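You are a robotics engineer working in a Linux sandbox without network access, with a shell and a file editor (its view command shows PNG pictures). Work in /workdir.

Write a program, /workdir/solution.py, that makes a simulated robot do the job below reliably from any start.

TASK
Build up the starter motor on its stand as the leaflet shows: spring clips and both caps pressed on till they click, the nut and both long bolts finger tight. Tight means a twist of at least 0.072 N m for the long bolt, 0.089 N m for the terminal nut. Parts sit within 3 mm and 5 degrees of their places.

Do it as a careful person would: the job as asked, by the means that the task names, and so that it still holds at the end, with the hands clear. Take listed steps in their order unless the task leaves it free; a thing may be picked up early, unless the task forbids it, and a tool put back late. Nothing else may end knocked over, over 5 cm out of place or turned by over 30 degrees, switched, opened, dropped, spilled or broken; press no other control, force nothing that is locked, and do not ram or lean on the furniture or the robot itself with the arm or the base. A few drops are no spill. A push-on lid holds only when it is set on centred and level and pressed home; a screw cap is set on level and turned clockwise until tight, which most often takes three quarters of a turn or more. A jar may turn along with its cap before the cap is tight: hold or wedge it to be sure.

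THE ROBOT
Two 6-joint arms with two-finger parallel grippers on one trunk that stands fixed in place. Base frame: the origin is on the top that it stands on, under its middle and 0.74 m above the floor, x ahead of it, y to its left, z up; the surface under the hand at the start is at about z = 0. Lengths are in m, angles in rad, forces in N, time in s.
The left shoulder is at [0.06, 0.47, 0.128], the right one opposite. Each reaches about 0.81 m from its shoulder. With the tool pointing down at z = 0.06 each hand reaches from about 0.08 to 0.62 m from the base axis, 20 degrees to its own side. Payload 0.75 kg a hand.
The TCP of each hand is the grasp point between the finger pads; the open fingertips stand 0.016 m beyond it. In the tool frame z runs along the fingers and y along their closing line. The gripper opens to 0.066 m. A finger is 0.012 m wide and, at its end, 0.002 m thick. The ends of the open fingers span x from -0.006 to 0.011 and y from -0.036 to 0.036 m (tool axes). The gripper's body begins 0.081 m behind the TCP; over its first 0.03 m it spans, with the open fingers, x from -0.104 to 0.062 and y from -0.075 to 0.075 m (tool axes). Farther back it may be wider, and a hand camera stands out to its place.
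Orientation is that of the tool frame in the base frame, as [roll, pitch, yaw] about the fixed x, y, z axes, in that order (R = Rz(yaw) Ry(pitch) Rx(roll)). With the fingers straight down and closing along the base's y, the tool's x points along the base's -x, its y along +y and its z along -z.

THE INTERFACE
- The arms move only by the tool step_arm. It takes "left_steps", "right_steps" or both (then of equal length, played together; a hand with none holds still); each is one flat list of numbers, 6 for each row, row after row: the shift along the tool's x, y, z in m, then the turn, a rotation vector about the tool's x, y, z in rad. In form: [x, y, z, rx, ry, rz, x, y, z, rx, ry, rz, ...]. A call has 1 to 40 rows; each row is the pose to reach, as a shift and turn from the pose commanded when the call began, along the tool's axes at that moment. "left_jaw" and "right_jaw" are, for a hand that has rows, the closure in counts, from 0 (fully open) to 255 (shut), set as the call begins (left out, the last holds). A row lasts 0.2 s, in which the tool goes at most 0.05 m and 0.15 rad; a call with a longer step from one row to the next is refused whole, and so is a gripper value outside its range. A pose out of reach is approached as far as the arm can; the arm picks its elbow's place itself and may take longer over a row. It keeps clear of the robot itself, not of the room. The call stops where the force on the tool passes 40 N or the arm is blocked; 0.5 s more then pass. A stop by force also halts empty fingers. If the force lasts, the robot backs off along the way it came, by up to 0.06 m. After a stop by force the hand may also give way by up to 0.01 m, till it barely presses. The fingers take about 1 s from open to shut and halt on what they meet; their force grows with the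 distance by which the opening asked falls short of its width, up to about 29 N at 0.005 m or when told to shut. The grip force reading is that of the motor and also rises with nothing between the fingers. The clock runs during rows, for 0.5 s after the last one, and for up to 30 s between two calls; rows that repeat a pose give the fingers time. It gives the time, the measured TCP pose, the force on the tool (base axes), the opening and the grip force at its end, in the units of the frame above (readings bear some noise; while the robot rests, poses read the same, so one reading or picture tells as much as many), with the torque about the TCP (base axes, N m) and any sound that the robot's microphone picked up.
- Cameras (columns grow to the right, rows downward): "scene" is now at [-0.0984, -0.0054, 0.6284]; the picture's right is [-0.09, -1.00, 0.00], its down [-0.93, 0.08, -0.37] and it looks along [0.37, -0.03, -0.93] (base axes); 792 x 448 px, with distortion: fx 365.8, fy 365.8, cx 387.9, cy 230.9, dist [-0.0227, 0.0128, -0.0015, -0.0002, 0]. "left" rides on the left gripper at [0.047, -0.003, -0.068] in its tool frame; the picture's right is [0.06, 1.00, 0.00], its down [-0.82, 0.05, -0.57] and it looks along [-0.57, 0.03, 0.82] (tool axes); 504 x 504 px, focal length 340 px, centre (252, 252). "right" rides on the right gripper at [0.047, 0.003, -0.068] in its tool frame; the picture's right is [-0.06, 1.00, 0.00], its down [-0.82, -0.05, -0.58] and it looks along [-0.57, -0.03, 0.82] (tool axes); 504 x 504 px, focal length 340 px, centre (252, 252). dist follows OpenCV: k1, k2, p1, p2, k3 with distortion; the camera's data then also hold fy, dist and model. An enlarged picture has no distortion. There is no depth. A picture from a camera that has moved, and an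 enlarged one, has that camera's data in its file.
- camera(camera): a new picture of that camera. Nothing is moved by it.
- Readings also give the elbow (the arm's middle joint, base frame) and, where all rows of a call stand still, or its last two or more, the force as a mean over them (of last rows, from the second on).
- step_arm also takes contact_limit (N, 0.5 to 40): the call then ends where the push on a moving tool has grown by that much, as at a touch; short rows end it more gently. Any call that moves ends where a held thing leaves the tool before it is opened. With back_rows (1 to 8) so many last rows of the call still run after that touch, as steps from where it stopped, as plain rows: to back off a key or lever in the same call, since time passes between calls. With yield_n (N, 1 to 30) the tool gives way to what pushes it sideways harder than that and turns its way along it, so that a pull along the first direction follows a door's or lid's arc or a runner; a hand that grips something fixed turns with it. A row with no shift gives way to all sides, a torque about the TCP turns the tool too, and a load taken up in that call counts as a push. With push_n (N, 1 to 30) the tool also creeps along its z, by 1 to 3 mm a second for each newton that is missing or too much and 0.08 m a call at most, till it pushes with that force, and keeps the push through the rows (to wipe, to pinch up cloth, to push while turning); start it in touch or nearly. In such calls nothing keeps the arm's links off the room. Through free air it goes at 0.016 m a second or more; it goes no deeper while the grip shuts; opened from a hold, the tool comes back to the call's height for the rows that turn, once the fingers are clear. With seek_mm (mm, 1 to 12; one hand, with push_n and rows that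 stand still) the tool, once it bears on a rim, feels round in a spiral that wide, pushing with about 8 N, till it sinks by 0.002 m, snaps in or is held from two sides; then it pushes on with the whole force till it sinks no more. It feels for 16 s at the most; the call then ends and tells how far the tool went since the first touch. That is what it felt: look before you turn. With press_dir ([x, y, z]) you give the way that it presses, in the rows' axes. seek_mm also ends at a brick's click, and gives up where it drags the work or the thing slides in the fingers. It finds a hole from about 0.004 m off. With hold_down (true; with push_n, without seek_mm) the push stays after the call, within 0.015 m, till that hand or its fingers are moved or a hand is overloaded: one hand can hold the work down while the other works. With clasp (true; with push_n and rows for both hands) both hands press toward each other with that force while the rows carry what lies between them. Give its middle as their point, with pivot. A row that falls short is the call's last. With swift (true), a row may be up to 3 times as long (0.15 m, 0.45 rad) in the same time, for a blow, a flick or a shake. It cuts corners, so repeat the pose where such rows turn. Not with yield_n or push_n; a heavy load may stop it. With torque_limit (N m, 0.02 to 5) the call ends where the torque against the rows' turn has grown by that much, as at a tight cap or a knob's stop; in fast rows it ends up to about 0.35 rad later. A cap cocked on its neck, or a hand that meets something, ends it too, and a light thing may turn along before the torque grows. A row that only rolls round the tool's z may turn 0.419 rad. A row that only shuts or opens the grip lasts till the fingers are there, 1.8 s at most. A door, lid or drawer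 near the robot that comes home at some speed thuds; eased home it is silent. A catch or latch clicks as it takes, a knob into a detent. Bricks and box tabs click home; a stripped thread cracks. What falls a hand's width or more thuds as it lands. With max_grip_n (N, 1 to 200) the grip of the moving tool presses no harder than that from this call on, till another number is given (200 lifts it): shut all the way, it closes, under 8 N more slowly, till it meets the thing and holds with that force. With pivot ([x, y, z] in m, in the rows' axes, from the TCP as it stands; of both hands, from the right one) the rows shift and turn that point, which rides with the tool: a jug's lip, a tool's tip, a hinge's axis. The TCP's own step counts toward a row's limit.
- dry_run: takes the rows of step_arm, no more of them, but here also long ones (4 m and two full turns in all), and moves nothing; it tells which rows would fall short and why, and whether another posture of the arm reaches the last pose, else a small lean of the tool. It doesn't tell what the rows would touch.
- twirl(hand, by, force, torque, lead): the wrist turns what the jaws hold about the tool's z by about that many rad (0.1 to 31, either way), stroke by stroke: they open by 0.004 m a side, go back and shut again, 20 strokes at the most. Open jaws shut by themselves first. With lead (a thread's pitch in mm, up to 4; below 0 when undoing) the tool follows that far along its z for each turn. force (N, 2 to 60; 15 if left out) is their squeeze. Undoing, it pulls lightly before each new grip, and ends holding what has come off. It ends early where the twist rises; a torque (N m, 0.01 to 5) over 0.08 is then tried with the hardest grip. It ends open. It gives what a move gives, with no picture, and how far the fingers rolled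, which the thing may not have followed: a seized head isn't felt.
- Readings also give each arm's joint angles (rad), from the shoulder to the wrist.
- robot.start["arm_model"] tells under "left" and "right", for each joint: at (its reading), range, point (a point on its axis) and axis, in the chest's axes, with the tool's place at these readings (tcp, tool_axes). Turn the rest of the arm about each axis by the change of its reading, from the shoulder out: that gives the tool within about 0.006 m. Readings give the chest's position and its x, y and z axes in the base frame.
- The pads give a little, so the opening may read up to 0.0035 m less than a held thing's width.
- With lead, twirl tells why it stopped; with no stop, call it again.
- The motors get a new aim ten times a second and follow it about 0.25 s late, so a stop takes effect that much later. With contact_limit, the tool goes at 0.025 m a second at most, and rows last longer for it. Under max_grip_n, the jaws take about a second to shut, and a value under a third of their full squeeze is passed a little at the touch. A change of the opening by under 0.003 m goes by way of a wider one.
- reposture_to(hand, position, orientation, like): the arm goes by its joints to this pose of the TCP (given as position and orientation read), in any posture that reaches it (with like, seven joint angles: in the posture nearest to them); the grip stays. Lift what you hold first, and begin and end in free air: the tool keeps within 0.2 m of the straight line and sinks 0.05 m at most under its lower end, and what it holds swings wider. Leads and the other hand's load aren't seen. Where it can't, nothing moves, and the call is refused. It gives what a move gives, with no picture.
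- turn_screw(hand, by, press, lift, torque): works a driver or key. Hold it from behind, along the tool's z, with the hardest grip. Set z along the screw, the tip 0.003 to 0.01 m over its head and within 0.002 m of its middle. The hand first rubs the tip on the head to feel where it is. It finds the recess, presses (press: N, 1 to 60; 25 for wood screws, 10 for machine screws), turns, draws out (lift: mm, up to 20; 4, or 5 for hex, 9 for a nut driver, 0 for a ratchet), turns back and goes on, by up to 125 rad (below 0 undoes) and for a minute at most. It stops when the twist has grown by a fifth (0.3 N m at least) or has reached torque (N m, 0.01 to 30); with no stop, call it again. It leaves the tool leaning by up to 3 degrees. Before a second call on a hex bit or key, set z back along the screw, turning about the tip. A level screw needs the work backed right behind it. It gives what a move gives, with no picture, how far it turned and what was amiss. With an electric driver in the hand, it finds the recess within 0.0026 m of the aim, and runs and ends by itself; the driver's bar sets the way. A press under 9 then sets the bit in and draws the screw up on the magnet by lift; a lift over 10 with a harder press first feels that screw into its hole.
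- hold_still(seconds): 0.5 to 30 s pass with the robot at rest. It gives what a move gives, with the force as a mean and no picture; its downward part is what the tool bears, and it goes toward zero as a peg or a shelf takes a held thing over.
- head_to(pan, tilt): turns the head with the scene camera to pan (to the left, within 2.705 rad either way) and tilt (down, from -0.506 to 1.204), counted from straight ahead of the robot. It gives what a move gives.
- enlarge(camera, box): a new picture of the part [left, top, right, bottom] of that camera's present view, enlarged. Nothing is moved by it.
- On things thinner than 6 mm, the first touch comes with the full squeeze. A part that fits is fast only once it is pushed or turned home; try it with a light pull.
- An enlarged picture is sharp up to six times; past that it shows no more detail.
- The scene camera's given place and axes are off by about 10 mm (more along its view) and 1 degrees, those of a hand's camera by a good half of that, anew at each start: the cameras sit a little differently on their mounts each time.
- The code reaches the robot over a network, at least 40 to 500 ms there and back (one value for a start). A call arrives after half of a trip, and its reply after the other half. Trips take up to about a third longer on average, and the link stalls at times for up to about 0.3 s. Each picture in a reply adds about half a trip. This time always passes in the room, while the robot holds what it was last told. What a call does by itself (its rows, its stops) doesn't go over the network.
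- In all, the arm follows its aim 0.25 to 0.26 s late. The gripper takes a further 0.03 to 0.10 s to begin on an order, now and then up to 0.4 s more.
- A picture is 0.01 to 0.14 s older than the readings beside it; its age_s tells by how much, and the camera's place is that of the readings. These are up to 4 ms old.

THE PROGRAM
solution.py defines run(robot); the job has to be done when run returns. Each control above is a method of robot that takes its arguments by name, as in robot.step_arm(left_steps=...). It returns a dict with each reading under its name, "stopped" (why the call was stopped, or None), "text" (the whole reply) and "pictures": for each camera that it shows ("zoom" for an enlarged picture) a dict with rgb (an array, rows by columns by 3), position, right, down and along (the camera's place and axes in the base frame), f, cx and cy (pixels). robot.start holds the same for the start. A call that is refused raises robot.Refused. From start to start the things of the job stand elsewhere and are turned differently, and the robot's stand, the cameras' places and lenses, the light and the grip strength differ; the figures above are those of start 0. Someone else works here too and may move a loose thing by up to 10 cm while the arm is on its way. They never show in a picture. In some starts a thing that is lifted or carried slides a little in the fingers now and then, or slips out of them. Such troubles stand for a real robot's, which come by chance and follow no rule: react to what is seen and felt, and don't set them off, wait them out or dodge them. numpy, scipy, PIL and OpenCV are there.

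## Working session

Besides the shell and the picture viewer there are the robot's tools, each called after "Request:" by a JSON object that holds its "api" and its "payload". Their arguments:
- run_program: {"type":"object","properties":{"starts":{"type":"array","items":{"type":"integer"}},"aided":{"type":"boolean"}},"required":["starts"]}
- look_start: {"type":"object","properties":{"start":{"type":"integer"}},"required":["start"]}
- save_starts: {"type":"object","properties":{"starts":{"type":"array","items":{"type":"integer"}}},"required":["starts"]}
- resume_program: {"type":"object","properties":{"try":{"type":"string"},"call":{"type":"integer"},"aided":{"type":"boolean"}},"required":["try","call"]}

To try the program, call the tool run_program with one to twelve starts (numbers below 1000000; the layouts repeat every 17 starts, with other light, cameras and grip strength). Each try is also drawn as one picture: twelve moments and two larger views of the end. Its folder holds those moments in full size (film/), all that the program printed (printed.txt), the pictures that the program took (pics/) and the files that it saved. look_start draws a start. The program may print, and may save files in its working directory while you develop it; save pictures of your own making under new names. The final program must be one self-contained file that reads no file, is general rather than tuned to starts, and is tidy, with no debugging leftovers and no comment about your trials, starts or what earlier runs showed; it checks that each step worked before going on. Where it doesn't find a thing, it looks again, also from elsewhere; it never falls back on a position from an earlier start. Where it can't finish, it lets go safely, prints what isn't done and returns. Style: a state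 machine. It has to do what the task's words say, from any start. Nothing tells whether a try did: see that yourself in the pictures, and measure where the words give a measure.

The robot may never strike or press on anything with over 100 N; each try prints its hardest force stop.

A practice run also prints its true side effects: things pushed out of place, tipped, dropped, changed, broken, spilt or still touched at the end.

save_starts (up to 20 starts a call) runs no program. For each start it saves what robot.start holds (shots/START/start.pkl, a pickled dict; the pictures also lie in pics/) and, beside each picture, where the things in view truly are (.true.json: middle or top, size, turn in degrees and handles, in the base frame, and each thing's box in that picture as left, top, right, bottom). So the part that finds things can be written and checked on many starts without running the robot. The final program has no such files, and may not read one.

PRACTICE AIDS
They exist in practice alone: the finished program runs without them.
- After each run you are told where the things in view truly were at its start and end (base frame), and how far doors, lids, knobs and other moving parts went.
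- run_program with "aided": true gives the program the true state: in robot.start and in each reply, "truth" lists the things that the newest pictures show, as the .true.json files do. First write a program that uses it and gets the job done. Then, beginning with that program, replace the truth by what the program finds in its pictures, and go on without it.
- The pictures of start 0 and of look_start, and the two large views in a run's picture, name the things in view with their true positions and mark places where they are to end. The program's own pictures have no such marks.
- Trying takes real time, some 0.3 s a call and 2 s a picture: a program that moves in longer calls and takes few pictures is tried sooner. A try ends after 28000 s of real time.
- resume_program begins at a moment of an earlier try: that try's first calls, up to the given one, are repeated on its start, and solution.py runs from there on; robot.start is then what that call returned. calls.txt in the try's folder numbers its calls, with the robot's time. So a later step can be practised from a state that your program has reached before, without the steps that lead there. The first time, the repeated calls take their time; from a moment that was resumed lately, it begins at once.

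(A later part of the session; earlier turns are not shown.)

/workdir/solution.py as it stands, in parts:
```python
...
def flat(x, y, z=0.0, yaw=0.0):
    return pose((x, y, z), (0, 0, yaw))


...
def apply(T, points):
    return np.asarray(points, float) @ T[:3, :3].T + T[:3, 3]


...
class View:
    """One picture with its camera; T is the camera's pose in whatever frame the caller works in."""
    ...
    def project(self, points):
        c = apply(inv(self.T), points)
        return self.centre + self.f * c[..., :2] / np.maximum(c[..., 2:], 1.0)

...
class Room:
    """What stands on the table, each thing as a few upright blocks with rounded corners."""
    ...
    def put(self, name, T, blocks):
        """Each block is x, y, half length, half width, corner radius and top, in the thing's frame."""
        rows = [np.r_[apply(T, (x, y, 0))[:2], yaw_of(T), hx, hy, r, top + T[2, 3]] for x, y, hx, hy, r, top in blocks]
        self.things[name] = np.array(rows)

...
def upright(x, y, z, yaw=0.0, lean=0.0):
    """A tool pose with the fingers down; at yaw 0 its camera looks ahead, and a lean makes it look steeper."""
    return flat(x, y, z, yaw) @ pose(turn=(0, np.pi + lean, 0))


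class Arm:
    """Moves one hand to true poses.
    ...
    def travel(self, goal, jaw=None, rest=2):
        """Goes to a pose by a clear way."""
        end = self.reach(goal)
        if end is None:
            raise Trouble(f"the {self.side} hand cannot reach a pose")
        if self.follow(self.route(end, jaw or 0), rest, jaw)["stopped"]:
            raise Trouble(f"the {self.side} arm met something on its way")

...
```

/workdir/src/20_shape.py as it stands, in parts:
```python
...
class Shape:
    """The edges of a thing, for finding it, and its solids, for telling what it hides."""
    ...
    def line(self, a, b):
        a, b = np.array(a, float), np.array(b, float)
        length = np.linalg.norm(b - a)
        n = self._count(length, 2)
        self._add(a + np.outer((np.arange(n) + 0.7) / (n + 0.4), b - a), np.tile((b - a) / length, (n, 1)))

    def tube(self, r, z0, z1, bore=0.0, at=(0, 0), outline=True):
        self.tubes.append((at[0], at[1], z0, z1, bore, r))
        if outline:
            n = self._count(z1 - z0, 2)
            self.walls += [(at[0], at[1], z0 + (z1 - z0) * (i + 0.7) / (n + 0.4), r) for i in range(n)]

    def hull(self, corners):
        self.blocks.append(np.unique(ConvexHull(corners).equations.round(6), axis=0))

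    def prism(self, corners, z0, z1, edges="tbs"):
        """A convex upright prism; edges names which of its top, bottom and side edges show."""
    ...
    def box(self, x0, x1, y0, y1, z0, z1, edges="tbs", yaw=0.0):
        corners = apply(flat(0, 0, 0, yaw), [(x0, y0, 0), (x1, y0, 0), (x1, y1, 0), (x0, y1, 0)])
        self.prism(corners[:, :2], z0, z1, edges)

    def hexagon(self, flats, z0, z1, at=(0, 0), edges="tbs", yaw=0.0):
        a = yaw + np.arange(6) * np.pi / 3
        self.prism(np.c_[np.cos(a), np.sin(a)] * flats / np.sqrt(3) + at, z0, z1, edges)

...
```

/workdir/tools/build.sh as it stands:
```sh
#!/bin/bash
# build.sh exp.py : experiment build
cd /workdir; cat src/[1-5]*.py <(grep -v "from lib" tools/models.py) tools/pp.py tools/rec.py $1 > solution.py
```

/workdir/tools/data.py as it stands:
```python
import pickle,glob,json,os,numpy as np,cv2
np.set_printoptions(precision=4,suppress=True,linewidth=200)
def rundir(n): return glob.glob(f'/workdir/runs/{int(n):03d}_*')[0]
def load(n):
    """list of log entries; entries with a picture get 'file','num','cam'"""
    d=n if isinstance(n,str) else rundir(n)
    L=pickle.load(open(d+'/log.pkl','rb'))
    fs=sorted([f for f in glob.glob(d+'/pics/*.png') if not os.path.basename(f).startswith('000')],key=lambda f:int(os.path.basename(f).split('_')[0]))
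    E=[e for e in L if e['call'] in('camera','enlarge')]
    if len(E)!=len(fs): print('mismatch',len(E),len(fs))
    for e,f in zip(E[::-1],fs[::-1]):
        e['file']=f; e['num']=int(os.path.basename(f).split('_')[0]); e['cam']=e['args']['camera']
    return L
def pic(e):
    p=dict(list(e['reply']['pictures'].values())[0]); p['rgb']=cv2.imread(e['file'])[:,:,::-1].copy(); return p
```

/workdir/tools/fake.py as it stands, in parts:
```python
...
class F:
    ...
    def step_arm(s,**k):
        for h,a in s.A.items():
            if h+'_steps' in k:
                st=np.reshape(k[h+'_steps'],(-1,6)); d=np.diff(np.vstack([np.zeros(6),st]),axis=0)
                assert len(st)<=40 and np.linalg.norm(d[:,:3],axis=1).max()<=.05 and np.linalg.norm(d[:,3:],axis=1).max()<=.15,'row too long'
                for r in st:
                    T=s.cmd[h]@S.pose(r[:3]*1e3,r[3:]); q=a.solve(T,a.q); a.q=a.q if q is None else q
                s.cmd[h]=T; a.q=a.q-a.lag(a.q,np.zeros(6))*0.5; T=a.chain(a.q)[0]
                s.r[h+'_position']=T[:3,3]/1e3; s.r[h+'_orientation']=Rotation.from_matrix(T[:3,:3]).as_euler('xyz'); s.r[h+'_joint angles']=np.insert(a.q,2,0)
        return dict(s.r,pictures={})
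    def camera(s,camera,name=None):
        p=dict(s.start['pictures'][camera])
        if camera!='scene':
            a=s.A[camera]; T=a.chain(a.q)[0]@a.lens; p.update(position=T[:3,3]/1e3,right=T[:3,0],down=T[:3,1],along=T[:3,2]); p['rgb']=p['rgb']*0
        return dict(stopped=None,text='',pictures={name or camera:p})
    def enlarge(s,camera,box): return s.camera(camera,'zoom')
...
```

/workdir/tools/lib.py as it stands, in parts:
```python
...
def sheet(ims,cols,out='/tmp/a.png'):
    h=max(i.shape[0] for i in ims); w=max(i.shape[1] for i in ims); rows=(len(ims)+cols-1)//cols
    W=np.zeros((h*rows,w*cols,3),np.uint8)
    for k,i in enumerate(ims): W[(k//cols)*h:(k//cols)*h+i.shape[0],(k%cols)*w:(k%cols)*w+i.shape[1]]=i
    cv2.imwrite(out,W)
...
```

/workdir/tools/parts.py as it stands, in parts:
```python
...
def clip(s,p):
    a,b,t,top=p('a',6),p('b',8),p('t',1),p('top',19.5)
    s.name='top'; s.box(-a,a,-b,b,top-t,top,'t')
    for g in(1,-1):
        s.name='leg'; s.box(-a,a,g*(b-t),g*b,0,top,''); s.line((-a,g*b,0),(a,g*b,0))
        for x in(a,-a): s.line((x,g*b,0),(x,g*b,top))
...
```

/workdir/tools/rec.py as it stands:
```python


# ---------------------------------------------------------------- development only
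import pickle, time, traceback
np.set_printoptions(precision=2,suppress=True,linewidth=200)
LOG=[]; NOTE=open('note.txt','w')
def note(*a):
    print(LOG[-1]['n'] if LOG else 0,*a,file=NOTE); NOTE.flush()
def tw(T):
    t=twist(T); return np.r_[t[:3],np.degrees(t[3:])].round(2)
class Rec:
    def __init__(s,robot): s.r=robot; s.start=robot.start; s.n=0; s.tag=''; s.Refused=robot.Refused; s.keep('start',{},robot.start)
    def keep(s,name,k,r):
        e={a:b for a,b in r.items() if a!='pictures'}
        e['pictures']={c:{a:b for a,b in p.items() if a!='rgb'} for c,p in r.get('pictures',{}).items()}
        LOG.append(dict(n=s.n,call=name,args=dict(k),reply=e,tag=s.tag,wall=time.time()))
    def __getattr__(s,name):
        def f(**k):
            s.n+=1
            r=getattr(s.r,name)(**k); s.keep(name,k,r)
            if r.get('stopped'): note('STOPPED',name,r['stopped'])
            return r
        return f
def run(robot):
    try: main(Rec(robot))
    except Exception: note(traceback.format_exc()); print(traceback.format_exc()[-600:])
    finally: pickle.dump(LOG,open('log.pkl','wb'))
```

View /tmp/a.png

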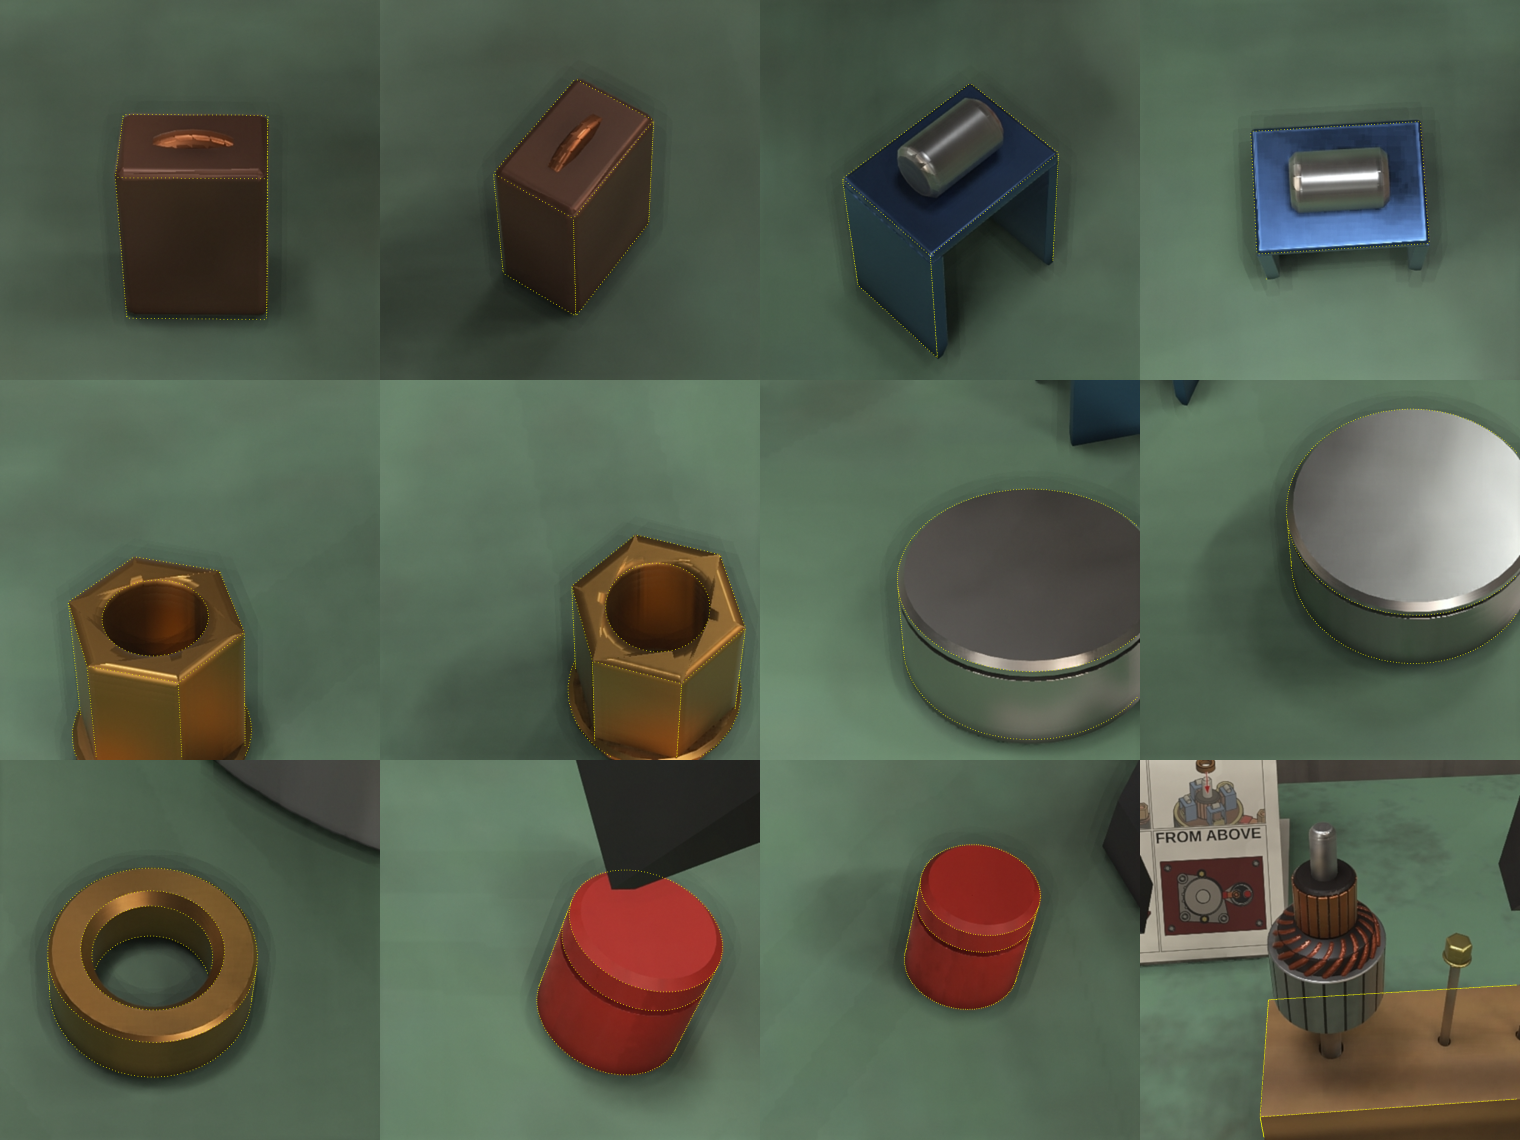

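```bash
cd /workdir && python - <<'E'
s=open('src/20_shape.py').read()
s=s.replace('''    def hull(self, corners):''','''    def turned(self, rings=(), walls=(), fill=(), at=(0, 0)):
        """Adds a round body: its rings (r, z), its walls and its unseen fill (r, z0, z1 and any bore)."""
        for ring in rings:
            self.ring(*ring, at=at)
        for wall in walls:
            self.tube(*wall, at=at)
        for solid in fill:
            self.tube(*solid, at=at, outline=False)
        return self

    def hull(self, corners):''')
open('src/20_shape.py','w').write(s)
E
cat > src/30_models.py <<'E'


# ---------------------------------------------------------------- the motor and its parts
# Each part's frame lies under its middle as it stands. The stand's frame lies on the table under the
# motor's axis, with the solenoid toward -y.

EARS, BIG_STUD, SMALL_STUD = ((43.2, 0), (-43.2, 0)), (0, -62.2), (0, -83.3)
BOX_TURNS = np.radians((45, 135, -135, -45))


def stand_shape():
    s = Shape(2.5)
    s.box(-70.1, 70.1, -115.2, 75.2, 0, 3.9, "t")
    for at in ((-57.2, -102.3), (57.2, -102.3), (-57.2, 62.2), (57.2, 62.2)):
        s.turned([(6.2, 6)], fill=[(4, 6, 10)], at=at)
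    s.turned([(37.05, 81.3), (33, 81.3), (32, 80.2), (28, 77.3), (28, 69.3), (20.7, 62.1)],
             [(37.05, 77.3, 81.3, 32), (37.05, 53, 77.3, 28)], [(28, 43, 53)])
    for at in EARS:
        s.turned([(5.7, 81.4)], [(7.3, 65, 81)], at=at)
    for at in ((-36.5, 36.1), (-44.5, -36.3), (35.7, 36.1)):
        s.turned([(9.3, 50.6)], fill=[(9.3, 43, 50.6)], at=at)
    s.prism([(-43, 42), (-52, -40), (0, -32), (40, 0), (42, 42)], 43, 49, "")
    s.turned([(19.7, 140)], [(19.7, 123, 139), (20.9, 83, 123)], [(22, 53, 78)], at=(0, -71.2))
    s.turned([(3, 161.7)], [(3.75, 146, 160.7)], [(7, 141, 144)], at=BIG_STUD)
    return s.turned([(3, 150.6)], [(3.85, 141, 149.6)], at=SMALL_STUD)


def rack_shape():
    s = Shape(3)
    s.box(-31.6, 31.6, -74.2, 74.2, 0, 53.5)
    return s


def holder_shape():
    s = Shape(1.5).turned([(35, 7.2), (31.1, 8.1), (14, 8.1)], fill=[(35, 4, 8, 14)])
    for at in EARS:
        s.turned([(8, 8), (3.8, 7.1)], fill=[(8, 4, 7.9, 3.8)], at=at)
    s.turned([(9.05, 7.1), (4.95, 7.1)], fill=[(9, 4, 7, 5)], at=BIG_STUD)
    s.box(-6.3, 6.3, -45.4, -37.2, 4, 8, "t")
    s.box(-5.5, 5.5, -54, -34, 4, 7, "")
    for turn in BOX_TURNS:
        s.box(15, 28.5, 4.5, 5.9, 8, 16, "", turn)
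        s.box(15, 28.5, -5.9, -4.5, 8, 16, "", turn)
        s.box(27.1, 28.5, -4.5, 4.5, 8, 16, "", turn)
        rim = apply(flat(0, 0, 16, turn), [(15, 5.25, 0), (27.8, 5.25, 0), (27.8, -5.25, 0), (15, -5.25, 0)])
        for a, b in zip(rim, rim[1:]):
            s.line(a, b)
    return s


def cover_shape():
    s = Shape(1.5).turned([(35.5, 0.4), (35.5, 30.5), (34, 32), (11, 32), (11, 44.7), (9.8, 46), (5.35, 46)],
                          [(35.5, 0.4, 30.5), (11, 32, 44.7, 5.3)], [(34, 30.5, 32), (9.8, 44.7, 46, 5.3)])
    for at in EARS:
        s.turned([(7.4, 0.7), (7.4, 31.7)], [(7.4, 0.7, 31.7)], at=at)
    return s


def brush_shape():
    s = Shape(0.7)
    s.box(-5.85, 5.85, -3.9, 3.9, 0, 15.5)
    return s


def clip_shape():
    s = Shape(0.8)
    s.box(-5.95, 5.95, -8.15, 8.15, 17, 18.4, "t")
    s.box(-2.8, 2.8, -4.8, 4.8, 18.4, 23.5, "")
    for y in (8.15, -8.15):
        s.box(-5.95, 5.95, 0.82 * y, y, 0, 18.4, "")
        for a, b in (((-5.95, y, 18.4), (-5.95, y, 0)), ((-5.95, y, 0), (5.95, y, 0)), ((5.95, y, 0), (5.95, y, 18.4))):
            s.line(a, b)
    return s


def nut_shape():
    s = Shape(0.8).turned([(7.9, 1.4), (4.4, 15.8)], fill=[(7.8, 0, 1.4)])
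    s.hexagon(13, 1.5, 15.75, edges="ts")
    return s


def bolt_shape():
    s = Shape(0.8).turned([(6.3, 108.7), (2.3, 0.5)], fill=[(6.2, 108, 109.3)])
    s.hexagon(9.85, 109.5, 116.5, edges="ts")
    s.spacing = 2.0
    return s.turned(walls=[(2.35, 0.5, 108)])


PINION = Shape(1.5).turned([(20, 17.2), (20, 28.8), (18, 30.9), (10, 30.9), (10, 42.5), (7.7, 43), (5.7, 41)],
                           [(20, 17.2, 28.8), (10, 30.9, 42.5, 5.7)], [(18, 28.8, 30.9), (11, 0, 17.2)])
PLATE = Shape(1.5).turned([(31.5, 0.9), (31.5, 7.4), (30, 9), (10.4, 9), (10.4, 18.5), (7.35, 19), (5.35, 17)],
                          [(31.5, 0.9, 7.4), (10.4, 9, 18.5, 5.35)], [(30, 7.4, 9)])
HOUSING = Shape(2).turned([(35, 0.3), (35, 63.9), (32, 63.4)], [(35, 0.3, 63.5, 32)], [(32, 12, 51, 26)])
ARMATURE = Shape(1.5).turned([(4.9, 2), (24, 89.2), (24, 120.7), (12.35, 133.5), (12.35, 154.8), (5, 156.7), (3.1, 178)],
                             [(5, 2, 78), (24, 89.2, 120.7), (12.35, 133.5, 154.8), (5, 156.7, 176)],
                             [(19, 78, 89.2), (19, 120.7, 129), (9, 154.8, 156.5)])
COLLAR = Shape(1).turned([(9.5, 0.3), (9.5, 6.5), (6.5, 7), (5.5, 6), (5.5, 1)], [(9.5, 0.3, 6.5, 5.5)])
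GREY_CAP = Shape(1).turned([(13.4, 0.2), (13.4, 9.7)], [(13.4, 0.2, 9.7)])
RED_CAP = Shape(1).turned([(7.5, 0.4), (7.5, 12.3), (7.5, 15.5)], [(7.5, 0.4, 15.5)])
STAND, RACK, HOLDER, COVER = stand_shape(), rack_shape(), holder_shape(), cover_shape()
BRUSH, CLIP, NUT, BOLT = brush_shape(), clip_shape(), nut_shape(), bolt_shape()
E
cat > exp4.py <<'E'
def main(robot):
    room=Room(); room.put('pole',np.eye(4),[(0,0,0,0,50,25),(0,0,0,0,35,700)]); room.put('all',np.eye(4),[(200,0,300,400,0,200)])
    A={h:Arm(robot,h,room) for h in('left','right')}
    r=robot.head_to(pan=0,tilt=1.2); note(list(r.get('pictures',{})))
    for h,sg in(('right',-1),('left',1)):
        a=A[h]; note(h,tw(a.tool)); a.travel(upright(210,330*sg,290,-sg*0.6),rest=0)
    v=View(robot.camera(camera='scene')['pictures']['scene'])
    for y0,y1,x0,x1 in((-120,420,-60,450),(80,-440,-50,380)):
        p=v.project(np.array([(x,y,0) for x in(x0,x1) for y in(y0,y1)],float)); lo,hi=np.clip(p.min(0),0,v.size),np.clip(p.max(0),0,v.size)
        z=robot.enlarge(camera='scene',box=[int(k) for k in np.r_[lo,hi]])['pictures']['zoom']; note(lo,hi,z['rgb'].shape,z['f'],z['cx'],z['cy'])
E
sed -i 's#^cd /workdir; cat .*#cd /workdir; cat src/[1-5]*.py tools/rec.py $1 > solution.py#' tools/build.sh; tools/build.sh exp4.py; python tools/fake.py | tail -5
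```

```text
1 right [ 285.6  -306.2   342.4     0.05 -179.71    0.5 ]
2 left [ 300.2   470.2   325.8     0.14 -179.6    -0.14]
5 [120.28  97.35] [454.7 374. ] (448, 792, 3) 365.8 387.9 230.9
6 [326.06 113.09] [641.9  347.99] (448, 792, 3) 365.8 387.9 230.9
 7
```

Request:
{"api": "run_program", "payload": {"starts": [1,2,3,5,7,9,11,13]}}

```text
start 1: the program ran to its end; ended at 6 s after 6 calls; force stops 0; side effects: none; picture: runs/011_start1/film.png
truly, at the start (base frame, m): drive pinion middle [0.257, 0.17, 0.022], turned -73.0 degrees; round centre plate middle [0.367, 0.274, 0.01], turned -84.0 degrees; field housing middle [0.158, 0.142, 0.032], turned -91.0 degrees; small armature middle [0.26, -0.253, 0.093], turned -90.0 degrees; strapped brush holder middle [0.165, 0.311, 0.008], turned -84.0 degrees; thrust collar middle [-0.004, 0.076, 0.004], turned -67.0 degrees; eared end cover middle [0.044, 0.286, 0.023], turned -96.0 degrees; copper brush middle [0.196, -0.233, 0.008], turned -78.0 degrees; copper brush middle [0.085, -0.149, 0.008], turned -93.0 degrees; copper brush middle [0.164, -0.302, 0.008], turned -46.0 degrees; copper brush middle [0.116, -0.37, 0.008], turned -108.0 degrees; spring clip middle [0.178, -0.153, 0.012], turned -48.0 degrees; spring clip middle [0.158, -0.198, 0.012], turned -55.0 degrees; spring clip middle [0.124, -0.337, 0.012], turned -106.0 degrees; spring clip middle [0.175, -0.4, 0.012], turned -127.0 degrees; long bolt middle [0.26, -0.31, 0.063], turned -90.0 degrees
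truly, at the end (base frame, m): drive pinion middle [0.257, 0.17, 0.022], turned -73.0 degrees; round centre plate middle [0.367, 0.274, 0.01], turned -84.0 degrees; field housing middle [0.158, 0.142, 0.032], turned -91.0 degrees; small armature middle [0.26, -0.253, 0.093], turned -90.0 degrees; strapped brush holder middle [0.165, 0.311, 0.008], turned -84.0 degrees; thrust collar middle [-0.004, 0.076, 0.004], turned -67.0 degrees; eared end cover middle [0.044, 0.286, 0.023], turned -96.0 degrees; copper brush middle [0.196, -0.233, 0.008], turned -78.0 degrees; copper brush middle [0.085, -0.149, 0.008], turned -93.0 degrees; copper brush middle [0.164, -0.302, 0.008], turned -46.0 degrees; copper brush middle [0.116, -0.37, 0.008], turned -108.0 degrees; spring clip middle [0.178, -0.153, 0.012], turned -48.0 degrees; spring clip middle [0.158, -0.198, 0.012], turned -55.0 degrees; spring clip middle [0.124, -0.337, 0.012], turned -106.0 degrees; spring clip middle [0.175, -0.4, 0.012], turned -127.0 degrees; long bolt middle [0.26, -0.31, 0.063], turned -90.0 degrees

start 2: the program ran to its end; ended at 7 s after 6 calls; force stops 0; side effects: none; picture: runs/011_start2/film.png
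truly, at the start (base frame, m): drive pinion middle [0.287, 0.109, 0.022], turned -53.0 degrees; round centre plate middle [0.154, 0.176, 0.01], turned -66.0 degrees; field housing middle [0.057, 0.093, 0.032], turned -89.0 degrees; small armature middle [0.26, -0.253, 0.093], turned -90.0 degrees; strapped brush holder middle [0.166, 0.315, 0.008], turned -91.0 degrees; thrust collar middle [0.021, 0.176, 0.004], turned -123.0 degrees; eared end cover middle [0.033, 0.252, 0.023], turned -94.0 degrees; copper brush middle [0.133, -0.158, 0.008], turned -118.0 degrees; copper brush middle [0.027, -0.112, 0.008], turned -101.0 degrees; copper brush middle [0.055, -0.233, 0.008], turned -118.0 degrees; copper brush middle [0.193, -0.251, 0.008], turned -64.0 degrees; spring clip middle [0.2, -0.157, 0.012], turned -104.0 degrees; spring clip middle [0.107, -0.199, 0.012], turned -80.0 degrees; spring clip middle [0.145, -0.276, 0.012], turned -85.0 degrees; spring clip middle [0.013, -0.21, 0.012], turned -127.0 degrees; long bolt middle [0.26, -0.31, 0.063], turned -90.0 degrees
truly, at the end (base frame, m): drive pinion middle [0.287, 0.109, 0.022], turned -53.0 degrees; round centre plate middle [0.154, 0.176, 0.01], turned -66.0 degrees; field housing middle [0.057, 0.093, 0.032], turned -89.0 degrees; small armature middle [0.26, -0.253, 0.093], turned -90.0 degrees; strapped brush holder middle [0.166, 0.315, 0.008], turned -91.0 degrees; thrust collar middle [0.021, 0.176, 0.004], turned -123.0 degrees; eared end cover middle [0.033, 0.252, 0.023], turned -94.0 degrees; copper brush middle [0.133, -0.158, 0.008], turned -118.0 degrees; copper brush middle [0.027, -0.112, 0.008], turned -101.0 degrees; copper brush middle [0.055, -0.233, 0.008], turned -118.0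 degrees; copper brush middle [0.193, -0.251, 0.008], turned -64.0 degrees; spring clip middle [0.2, -0.157, 0.012], turned -104.0 degrees; spring clip middle [0.107, -0.199, 0.012], turned -80.0 degrees; spring clip middle [0.145, -0.276, 0.012], turned -85.0 degrees; spring clip middle [0.013, -0.21, 0.012], turned -127.0 degrees; long bolt middle [0.26, -0.31, 0.063], turned -90.0 degrees

start 3: the program ran to its end; ended at 6 s after 6 calls; force stops 0; side effects: none; picture: runs/011_start3/film.png
truly, at the start (base frame, m): drive pinion middle [0.262, 0.168, 0.022], turned -78.0 degrees; round centre plate middle [0.381, 0.244, 0.01], turned -119.0 degrees; field housing middle [0.178, 0.181, 0.032], turned -89.0 degrees; small armature middle [0.26, -0.253, 0.093], turned -90.0 degrees; strapped brush holder middle [0.168, 0.289, 0.008], turned -86.0 degrees; thrust collar middle [0.002, 0.153, 0.004], turned -69.0 degrees; eared end cover middle [0.04, 0.292, 0.023], turned -97.0 degrees; copper brush middle [0.044, -0.144, 0.008], turned -68.0 degrees; copper brush middle [0.171, -0.214, 0.008], turned -83.0 degrees; copper brush middle [0.176, -0.265, 0.008], turned -102.0 degrees; copper brush middle [0.135, -0.292, 0.008], turned -95.0 degrees; spring clip middle [0.13, -0.22, 0.012], turned -77.0 degrees; spring clip middle [0.106, -0.178, 0.012], turned -102.0 degrees; spring clip middle [0.073, -0.302, 0.012], turned -59.0 degrees; spring clip middle [0.186, -0.363, 0.012], turned -74.0 degrees; long bolt middle [0.26, -0.31, 0.063], turned -90.0 degrees
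truly, at the end (base frame, m): drive pinion middle [0.262, 0.168, 0.022], turned -78.0 degrees; round centre plate middle [0.381, 0.244, 0.01], turned -119.0 degrees; field housing middle [0.178, 0.181, 0.032], turned -89.0 degrees; small armature middle [0.26, -0.253, 0.093], turned -90.0 degrees; strapped brush holder middle [0.168, 0.289, 0.008], turned -86.0 degrees; thrust collar middle [0.002, 0.153, 0.004], turned -69.0 degrees; eared end cover middle [0.04, 0.292, 0.023], turned -97.0 degrees; copper brush middle [0.044, -0.144, 0.008], turned -68.0 degrees; copper brush middle [0.171, -0.214, 0.008], turned -83.0 degrees; copper brush middle [0.176, -0.265, 0.008], turned -102.0 degrees; copper brush middle [0.135, -0.292, 0.008], turned -95.0 degrees; spring clip middle [0.13, -0.22, 0.012], turned -77.0 degrees; spring clip middle [0.106, -0.178, 0.012], turned -102.0 degrees; spring clip middle [0.073, -0.302, 0.012], turned -59.0 degrees; spring clip middle [0.186, -0.363, 0.012], turned -74.0 degrees; long bolt middle [0.26, -0.31, 0.063], turned -90.0 degrees

start 5: the program ran to its end; ended at 6 s after 6 calls; force stops 0; side effects: none; picture: runs/011_start5/film.png
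truly, at the start (base frame, m): drive pinion middle [0.357, 0.16, 0.022], turned -87.0 degrees; round centre plate middle [0.276, 0.193, 0.01], turned -112.0 degrees; field housing middle [0.184, 0.152, 0.032], turned -90.0 degrees; small armature middle [0.26, -0.253, 0.093], turned -90.0 degrees; strapped brush holder middle [0.162, 0.297, 0.008], turned -85.0 degrees; thrust collar middle [0.089, 0.211, 0.004], turned -78.0 degrees; eared end cover middle [0.046, 0.302, 0.023], turned -89.0 degrees; copper brush middle [0.248, -0.175, 0.008], turned -61.0 degrees; copper brush middle [0.033, -0.135, 0.008], turned -65.0 degrees; copper brush middle [0.193, -0.2, 0.008], turned -73.0 degrees; copper brush middle [0.197, -0.252, 0.008], turned -64.0 degrees; spring clip middle [-0.014, -0.116, 0.012], turned -53.0 degrees; spring clip middle [0.021, -0.191, 0.012], turned -88.0 degrees; spring clip middle [0.165, -0.249, 0.012], turned -79.0 degrees; spring clip middle [0.067, -0.321, 0.012], turned -104.0 degrees; long bolt middle [0.26, -0.31, 0.063], turned -90.0 degrees
truly, at the end (base frame, m): drive pinion middle [0.357, 0.16, 0.022], turned -87.0 degrees; round centre plate middle [0.276, 0.193, 0.01], turned -112.0 degrees; field housing middle [0.184, 0.152, 0.032], turned -90.0 degrees; small armature middle [0.26, -0.253, 0.093], turned -90.0 degrees; strapped brush holder middle [0.162, 0.297, 0.008], turned -85.0 degrees; thrust collar middle [0.089, 0.211, 0.004], turned -78.0 degrees; eared end cover middle [0.046, 0.302, 0.023], turned -89.0 degrees; copper brush middle [0.248, -0.175, 0.008], turned -61.0 degrees; copper brush middle [0.033, -0.135, 0.008], turned -65.0 degrees; copper brush middle [0.193, -0.2, 0.008], turned -73.0 degrees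; copper brush middle [0.197, -0.252, 0.008], turned -64.0 degrees; spring clip middle [-0.014, -0.116, 0.012], turned -53.0 degrees; spring clip middle [0.021, -0.191, 0.012], turned -88.0 degrees; spring clip middle [0.165, -0.249, 0.012], turned -79.0 degrees; spring clip middle [0.067, -0.321, 0.012], turned -104.0 degrees; long bolt middle [0.26, -0.31, 0.063], turned -90.0 degrees

start 7: the program ran to its end; ended at 5 s after 6 calls; force stops 0; side effects: none; picture: runs/011_start7/film.png
truly, at the start (base frame, m): drive pinion middle [0.307, 0.183, 0.022], turned -77.0 degrees; round centre plate middle [0.277, 0.301, 0.01], turned -87.0 degrees; field housing middle [0.174, 0.167, 0.032], turned -60.0 degrees; small armature middle [0.26, -0.253, 0.093], turned -90.0 degrees; strapped brush holder middle [0.162, 0.297, 0.008], turned -85.0 degrees; thrust collar middle [0.098, 0.127, 0.004], turned -79.0 degrees; eared end cover middle [0.043, 0.307, 0.023], turned -114.0 degrees; copper brush middle [0.054, -0.148, 0.008], turned -76.0 degrees; copper brush middle [0.255, -0.189, 0.008], turned -71.0 degrees; copper brush middle [0.057, -0.182, 0.008], turned -93.0 degrees; copper brush middle [0.194, -0.272, 0.008], turned -113.0 degrees; spring clip middle [0.048, -0.082, 0.012], turned -85.0 degrees; spring clip middle [0.177, -0.179, 0.012], turned -91.0 degrees; spring clip middle [0.079, -0.297, 0.012], turned -97.0 degrees; spring clip middle [0.201, -0.403, 0.012], turned -65.0 degrees; long bolt middle [0.26, -0.31, 0.063], turned -90.0 degrees
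truly, at the end (base frame, m): drive pinion middle [0.307, 0.183, 0.022], turned -77.0 degrees; round centre plate middle [0.277, 0.301, 0.01], turned -87.0 degrees; field housing middle [0.174, 0.167, 0.032], turned -60.0 degrees; small armature middle [0.26, -0.253, 0.093], turned -90.0 degrees; strapped brush holder middle [0.162, 0.297, 0.008], turned -85.0 degrees; thrust collar middle [0.098, 0.127, 0.004], turned -79.0 degrees; eared end cover middle [0.043, 0.307, 0.023], turned -114.0 degrees; copper brush middle [0.054, -0.148, 0.008], turned -76.0 degrees; copper brush middle [0.255, -0.189, 0.008], turned -71.0 degrees; copper brush middle [0.057, -0.182, 0.008], turned -93.0 degrees; copper brush middle [0.194, -0.272, 0.008], turned -113.0 degrees; spring clip middle [0.048, -0.082, 0.012], turned -85.0 degrees; spring clip middle [0.177, -0.179, 0.012], turned -91.0 degrees; spring clip middle [0.079, -0.297, 0.012], turned -97.0 degrees; spring clip middle [0.201, -0.403, 0.012], turned -65.0 degrees; long bolt middle [0.26, -0.31, 0.063], turned -90.0 degrees

start 9: the program ran to its end; ended at 5 s after 6 calls; force stops 0; side effects: none; picture: runs/011_start9/film.png
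truly, at the start (base frame, m): drive pinion middle [0.278, 0.13, 0.022], turned -76.0 degrees; round centre plate middle [0.266, 0.281, 0.01], turned -86.0 degrees; field housing middle [0.196, 0.159, 0.032], turned -100.0 degrees; small armature middle [0.26, -0.253, 0.093], turned -90.0 degrees; strapped brush holder middle [0.161, 0.297, 0.008], turned -85.0 degrees; thrust collar middle [0.054, 0.16, 0.004], turned -87.0 degrees; eared end cover middle [0.048, 0.248, 0.023], turned -102.0 degrees; copper brush middle [0.143, -0.207, 0.008], turned -136.0 degrees; copper brush middle [0.185, -0.187, 0.008], turned -94.0 degrees; copper brush middle [0.204, -0.158, 0.008], turned -51.0 degrees; copper brush middle [0.164, -0.274, 0.008], turned -87.0 degrees; spring clip middle [0.126, -0.147, 0.012], turned -84.0 degrees; spring clip middle [0.033, -0.191, 0.012], turned -85.0 degrees; spring clip middle [0.095, -0.276, 0.012], turned -87.0 degrees; spring clip middle [0.188, -0.326, 0.012], turned -70.0 degrees; long bolt middle [0.26, -0.31, 0.063], turned -90.0 degrees
truly, at the end (base frame, m): drive pinion middle [0.278, 0.13, 0.022], turned -76.0 degrees; round centre plate middle [0.266, 0.281, 0.01], turned -86.0 degrees; field housing middle [0.196, 0.159, 0.032], turned -100.0 degrees; small armature middle [0.26, -0.253, 0.093], turned -90.0 degrees; strapped brush holder middle [0.161, 0.297, 0.008], turned -85.0 degrees; thrust collar middle [0.054, 0.16, 0.004], turned -87.0 degrees; eared end cover middle [0.048, 0.248, 0.023], turned -102.0 degrees; copper brush middle [0.143, -0.207, 0.008], turned -136.0 degrees; copper brush middle [0.185, -0.187, 0.008], turned -94.0 degrees; copper brush middle [0.204, -0.158, 0.008], turned -51.0 degrees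; copper brush middle [0.164, -0.274, 0.008], turned -87.0 degrees; spring clip middle [0.126, -0.147, 0.012], turned -84.0 degrees; spring clip middle [0.033, -0.191, 0.012], turned -85.0 degrees; spring clip middle [0.095, -0.276, 0.012], turned -87.0 degrees; spring clip middle [0.188, -0.326, 0.012], turned -70.0 degrees; long bolt middle [0.26, -0.31, 0.063], turned -90.0 degrees

start 11: the program ran to its end; ended at 6 s after 6 calls; force stops 0; side effects: none; picture: runs/011_start11/film.png
truly, at the start (base frame, m): drive pinion middle [0.278, 0.129, 0.022], turned -102.0 degrees; round centre plate middle [0.276, 0.255, 0.01], turned -82.0 degrees; field housing middle [0.152, 0.149, 0.032], turned -82.0 degrees; small armature middle [0.26, -0.253, 0.093], turned -90.0 degrees; strapped brush holder middle [0.17, 0.329, 0.008], turned -91.0 degrees; thrust collar middle [0.084, 0.217, 0.004], turned -59.0 degrees; eared end cover middle [0.049, 0.297, 0.023], turned -90.0 degrees; copper brush middle [0.171, -0.142, 0.008], turned -109.0 degrees; copper brush middle [0.221, -0.165, 0.008], turned -105.0 degrees; copper brush middle [0.159, -0.197, 0.008], turned -106.0 degrees; copper brush middle [0.174, -0.263, 0.008], turned -101.0 degrees; spring clip middle [0.134, -0.157, 0.012], turned -79.0 degrees; spring clip middle [0.173, -0.298, 0.012], turned -77.0 degrees; spring clip middle [0.195, -0.208, 0.012], turned -133.0 degrees; spring clip middle [0.091, -0.244, 0.012], turned -96.0 degrees; long bolt middle [0.26, -0.31, 0.063], turned -90.0 degrees
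truly, at the end (base frame, m): drive pinion middle [0.278, 0.129, 0.022], turned -102.0 degrees; round centre plate middle [0.276, 0.255, 0.01], turned -82.0 degrees; field housing middle [0.152, 0.149, 0.032], turned -82.0 degrees; small armature middle [0.26, -0.253, 0.093], turned -90.0 degrees; strapped brush holder middle [0.17, 0.329, 0.008], turned -91.0 degrees; thrust collar middle [0.084, 0.217, 0.004], turned -59.0 degrees; eared end cover middle [0.049, 0.297, 0.023], turned -90.0 degrees; copper brush middle [0.171, -0.142, 0.008], turned -109.0 degrees; copper brush middle [0.221, -0.165, 0.008], turned -105.0 degrees; copper brush middle [0.159, -0.197, 0.008], turned -106.0 degrees; copper brush middle [0.174, -0.263, 0.008], turned -101.0 degrees; spring clip middle [0.134, -0.157, 0.012], turned -79.0 degrees; spring clip middle [0.173, -0.298, 0.012], turned -77.0 degrees; spring clip middle [0.195, -0.208, 0.012], turned -133.0 degrees; spring clip middle [0.091, -0.244, 0.012], turned -96.0 degrees; long bolt middle [0.26, -0.31, 0.063], turned -90.0 degrees

start 13: the program ran to its end; ended at 7 s after 6 calls; force stops 0; side effects: none; picture: runs/011_start13/film.png
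truly, at the start (base frame, m): drive pinion middle [0.352, 0.148, 0.022], turned -62.0 degrees; round centre plate middle [0.363, 0.237, 0.01], turned -94.0 degrees; field housing middle [0.144, 0.149, 0.032], turned -90.0 degrees; small armature middle [0.26, -0.253, 0.093], turned -90.0 degrees; strapped brush holder middle [0.168, 0.314, 0.008], turned -87.0 degrees; thrust collar middle [0.051, 0.059, 0.004], turned -121.0 degrees; eared end cover middle [0.048, 0.241, 0.023], turned -95.0 degrees; copper brush middle [0.264, -0.16, 0.008], turned -73.0 degrees; copper brush middle [0.172, -0.262, 0.008], turned -80.0 degrees; copper brush middle [0.146, -0.259, 0.008], turned -93.0 degrees; copper brush middle [0.126, -0.3, 0.008], turned -114.0 degrees; spring clip middle [0.156, -0.208, 0.012], turned -83.0 degrees; spring clip middle [0.095, -0.2, 0.012], turned -110.0 degrees; spring clip middle [-0.016, -0.26, 0.012], turned -93.0 degrees; spring clip middle [0.157, -0.379, 0.012], turned -118.0 degrees; long bolt middle [0.26, -0.31, 0.063], turned -90.0 degrees
truly, at the end (base frame, m): drive pinion middle [0.352, 0.148, 0.022], turned -62.0 degrees; round centre plate middle [0.363, 0.237, 0.01], turned -94.0 degrees; field housing middle [0.144, 0.149, 0.032], turned -90.0 degrees; small armature middle [0.26, -0.253, 0.093], turned -90.0 degrees; strapped brush holder middle [0.168, 0.314, 0.008], turned -87.0 degrees; thrust collar middle [0.051, 0.059, 0.004], turned -121.0 degrees; eared end cover middle [0.048, 0.241, 0.023], turned -95.0 degrees; copper brush middle [0.264, -0.16, 0.008], turned -73.0 degrees; copper brush middle [0.172, -0.262, 0.008], turned -80.0 degrees; copper brush middle [0.146, -0.259, 0.008], turned -93.0 degrees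; copper brush middle [0.126, -0.3, 0.008], turned -114.0 degrees; spring clip middle [0.156, -0.208, 0.012], turned -83.0 degrees; spring clip middle [0.095, -0.2, 0.012], turned -110.0 degrees; spring clip middle [-0.016, -0.26, 0.012], turned -93.0 degrees; spring clip middle [0.157, -0.379, 0.012], turned -118.0 degrees; long bolt middle [0.26, -0.31, 0.063], turned -90.0 degrees
```

```bash
cd /workdir; ls runs; cat runs/011*/note.txt; python - <<'E'
import sys; sys.path.insert(0,'tools')
from data import *
for n in range(11,19):
    L=load(n); print(n,round(L[0]['wall']%10000),round(L[-1]['wall']-L[0]['wall']),end=' | ')
E
```

```text
002_start0
003_start0
004_start0
005_start0
006_start0
007_start0
008_start0
009_start0
010_start0
011_start1
011_start11
011_start13
011_start2
011_start3
011_start5
011_start7
011_start9
1 []
1 right [ 297.2  -192.8   287.6     0.05 -179.6     0.5 ]
2 left [ 280.3    76.7   286.1    -0.15 -179.71   -0.77]
5 [144.36 105.53] [456.65 342.21] (447, 792, 3) 647.8 562.3 236.6
6 [341.31 130.84] [639.96 335.75] (447, 792, 3) 748.3 172.5 219.1
1 []
1 right [ 323.7  -266.2   287.6     0.5  -179.6     0.59]
2 left [ 396.7   469.8   284.1     0.14 -179.37   -0.14]
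5 [150.78 107.96] [455.03 338.28] (447, 792, 3) 648.0 561.6 238.9
6 [342.61 132.99] [633.9  332.51] (447, 792, 3) 747.8 172.6 220.0
1 []
1 right [ 294.4  -196.4   286.9     0.15 -179.6     0.59]
2 left [ 286.1    50.7   285.8    -0.04 -179.6    -1.13]
5 [144.46 104.15] [456.83 340.59] (447, 792, 3) 651.6 562.8 239.5
6 [341.41 129.83] [640.43 334.61] (447, 792, 3) 749.5 171.5 221.2
1 []
1 right [ 316.7  -274.2   307.3     0.15 -179.6     0.59]
2 left [ 397.2   469.3   303.9    -0.14 -179.43   -0.14]
5 [178.92 122.57] [446.98 325.4 ] (447, 792, 3) 649.5 563.5 238.9
6 [347.93 144.58] [604.53 320.27] (447, 792, 3) 748.6 172.8 219.7
1 []
1 right [ 285.9  -209.5   287.8     0.14 -179.71    0.32]
2 left [ 397.    469.5   283.     -0.04 -179.31   -0.14]
5 [178.03 122.33] [447.15 326.  ] (447, 792, 3) 652.2 562.5 239.0
6 [347.72 144.36] [605.28 320.73] (447, 792, 3) 751.4 171.6 219.7
1 []
1 right [ 304.7  -180.9   310.7     0.15 -179.71    0.77]
2 left [ 284.3    60.    285.8    -0.06 -179.6    -0.95]
5 [154.97 110.5 ] [453.82 336.59] (447, 792, 3) 650.4 563.3 238.3
6 [343.4  135.03] [629.48 330.86] (447, 792, 3) 752.9 170.4 218.8
1 []
1 right [ 295.3  -195.7   287.5     0.14 -179.71    0.59]
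2 left [ 283.7    60.4   285.5    -0.15 -179.71   -0.95]
5 [120.48  91.71] [463.82 351.91] (447, 792, 3) 650.1 562.2 239.7
6 [336.93 120.08] [665.77 345.58] (447, 792, 3) 750.6 171.6 219.4
1 []
1 right [ 323.6  -265.2   287.2     0.15 -179.48    0.59]
2 left [ 396.4   469.8   281.3     0.05 -179.43   -0.14]
5 [136.67 100.56] [459.22 345.08] (447, 792, 3) 647.9 561.3 238.0
6 [340.01 127.26] [648.98 339.25] (447, 792, 3) 748.4 171.4 218.1
11 2515 10 | Traceback (most recent call last):
  File "<stdin>", line 4, in <module>
  File "/workdir/tools/data.py", line 6, in load
    d=n if isinstance(n,str) else rundir(n)
                                  ~~~~~~^^^
  File "/workdir/tools/data.py", line 3, in rundir
    def rundir(n): return glob.glob(f'/workdir/runs/{int(n):03d}_*')[0]
                          ~~~~~~~~~~~~~~~~~~~~~~~~~~~~~~~~~~~~~~~~~~^^^
IndexError: list index out of range
```

```bash
cd /workdir
python - <<'E'
import sys; sys.path.insert(0,'tools')
from lib import *
ims=[]
for n in (1,2,3,5,7,9,11,13):
    L=load(f'runs/011_start{n}'); print(n,round(L[0]['wall']%10000),round(L[-1]['wall']-L[0]['wall']),end=' | ')
    if n in(3,5): ims+=[cv2.imread(e['file']) for e in L if e['call']=='enlarge']
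sheet(ims,2)
E
```

```text
1 2532 9 | 2 2515 10 | 3 2515 10 | 5 2515 9 | 7 2534 11 | 9 2514 7 | 11 2538 11 | 13 2536 12 | 
```

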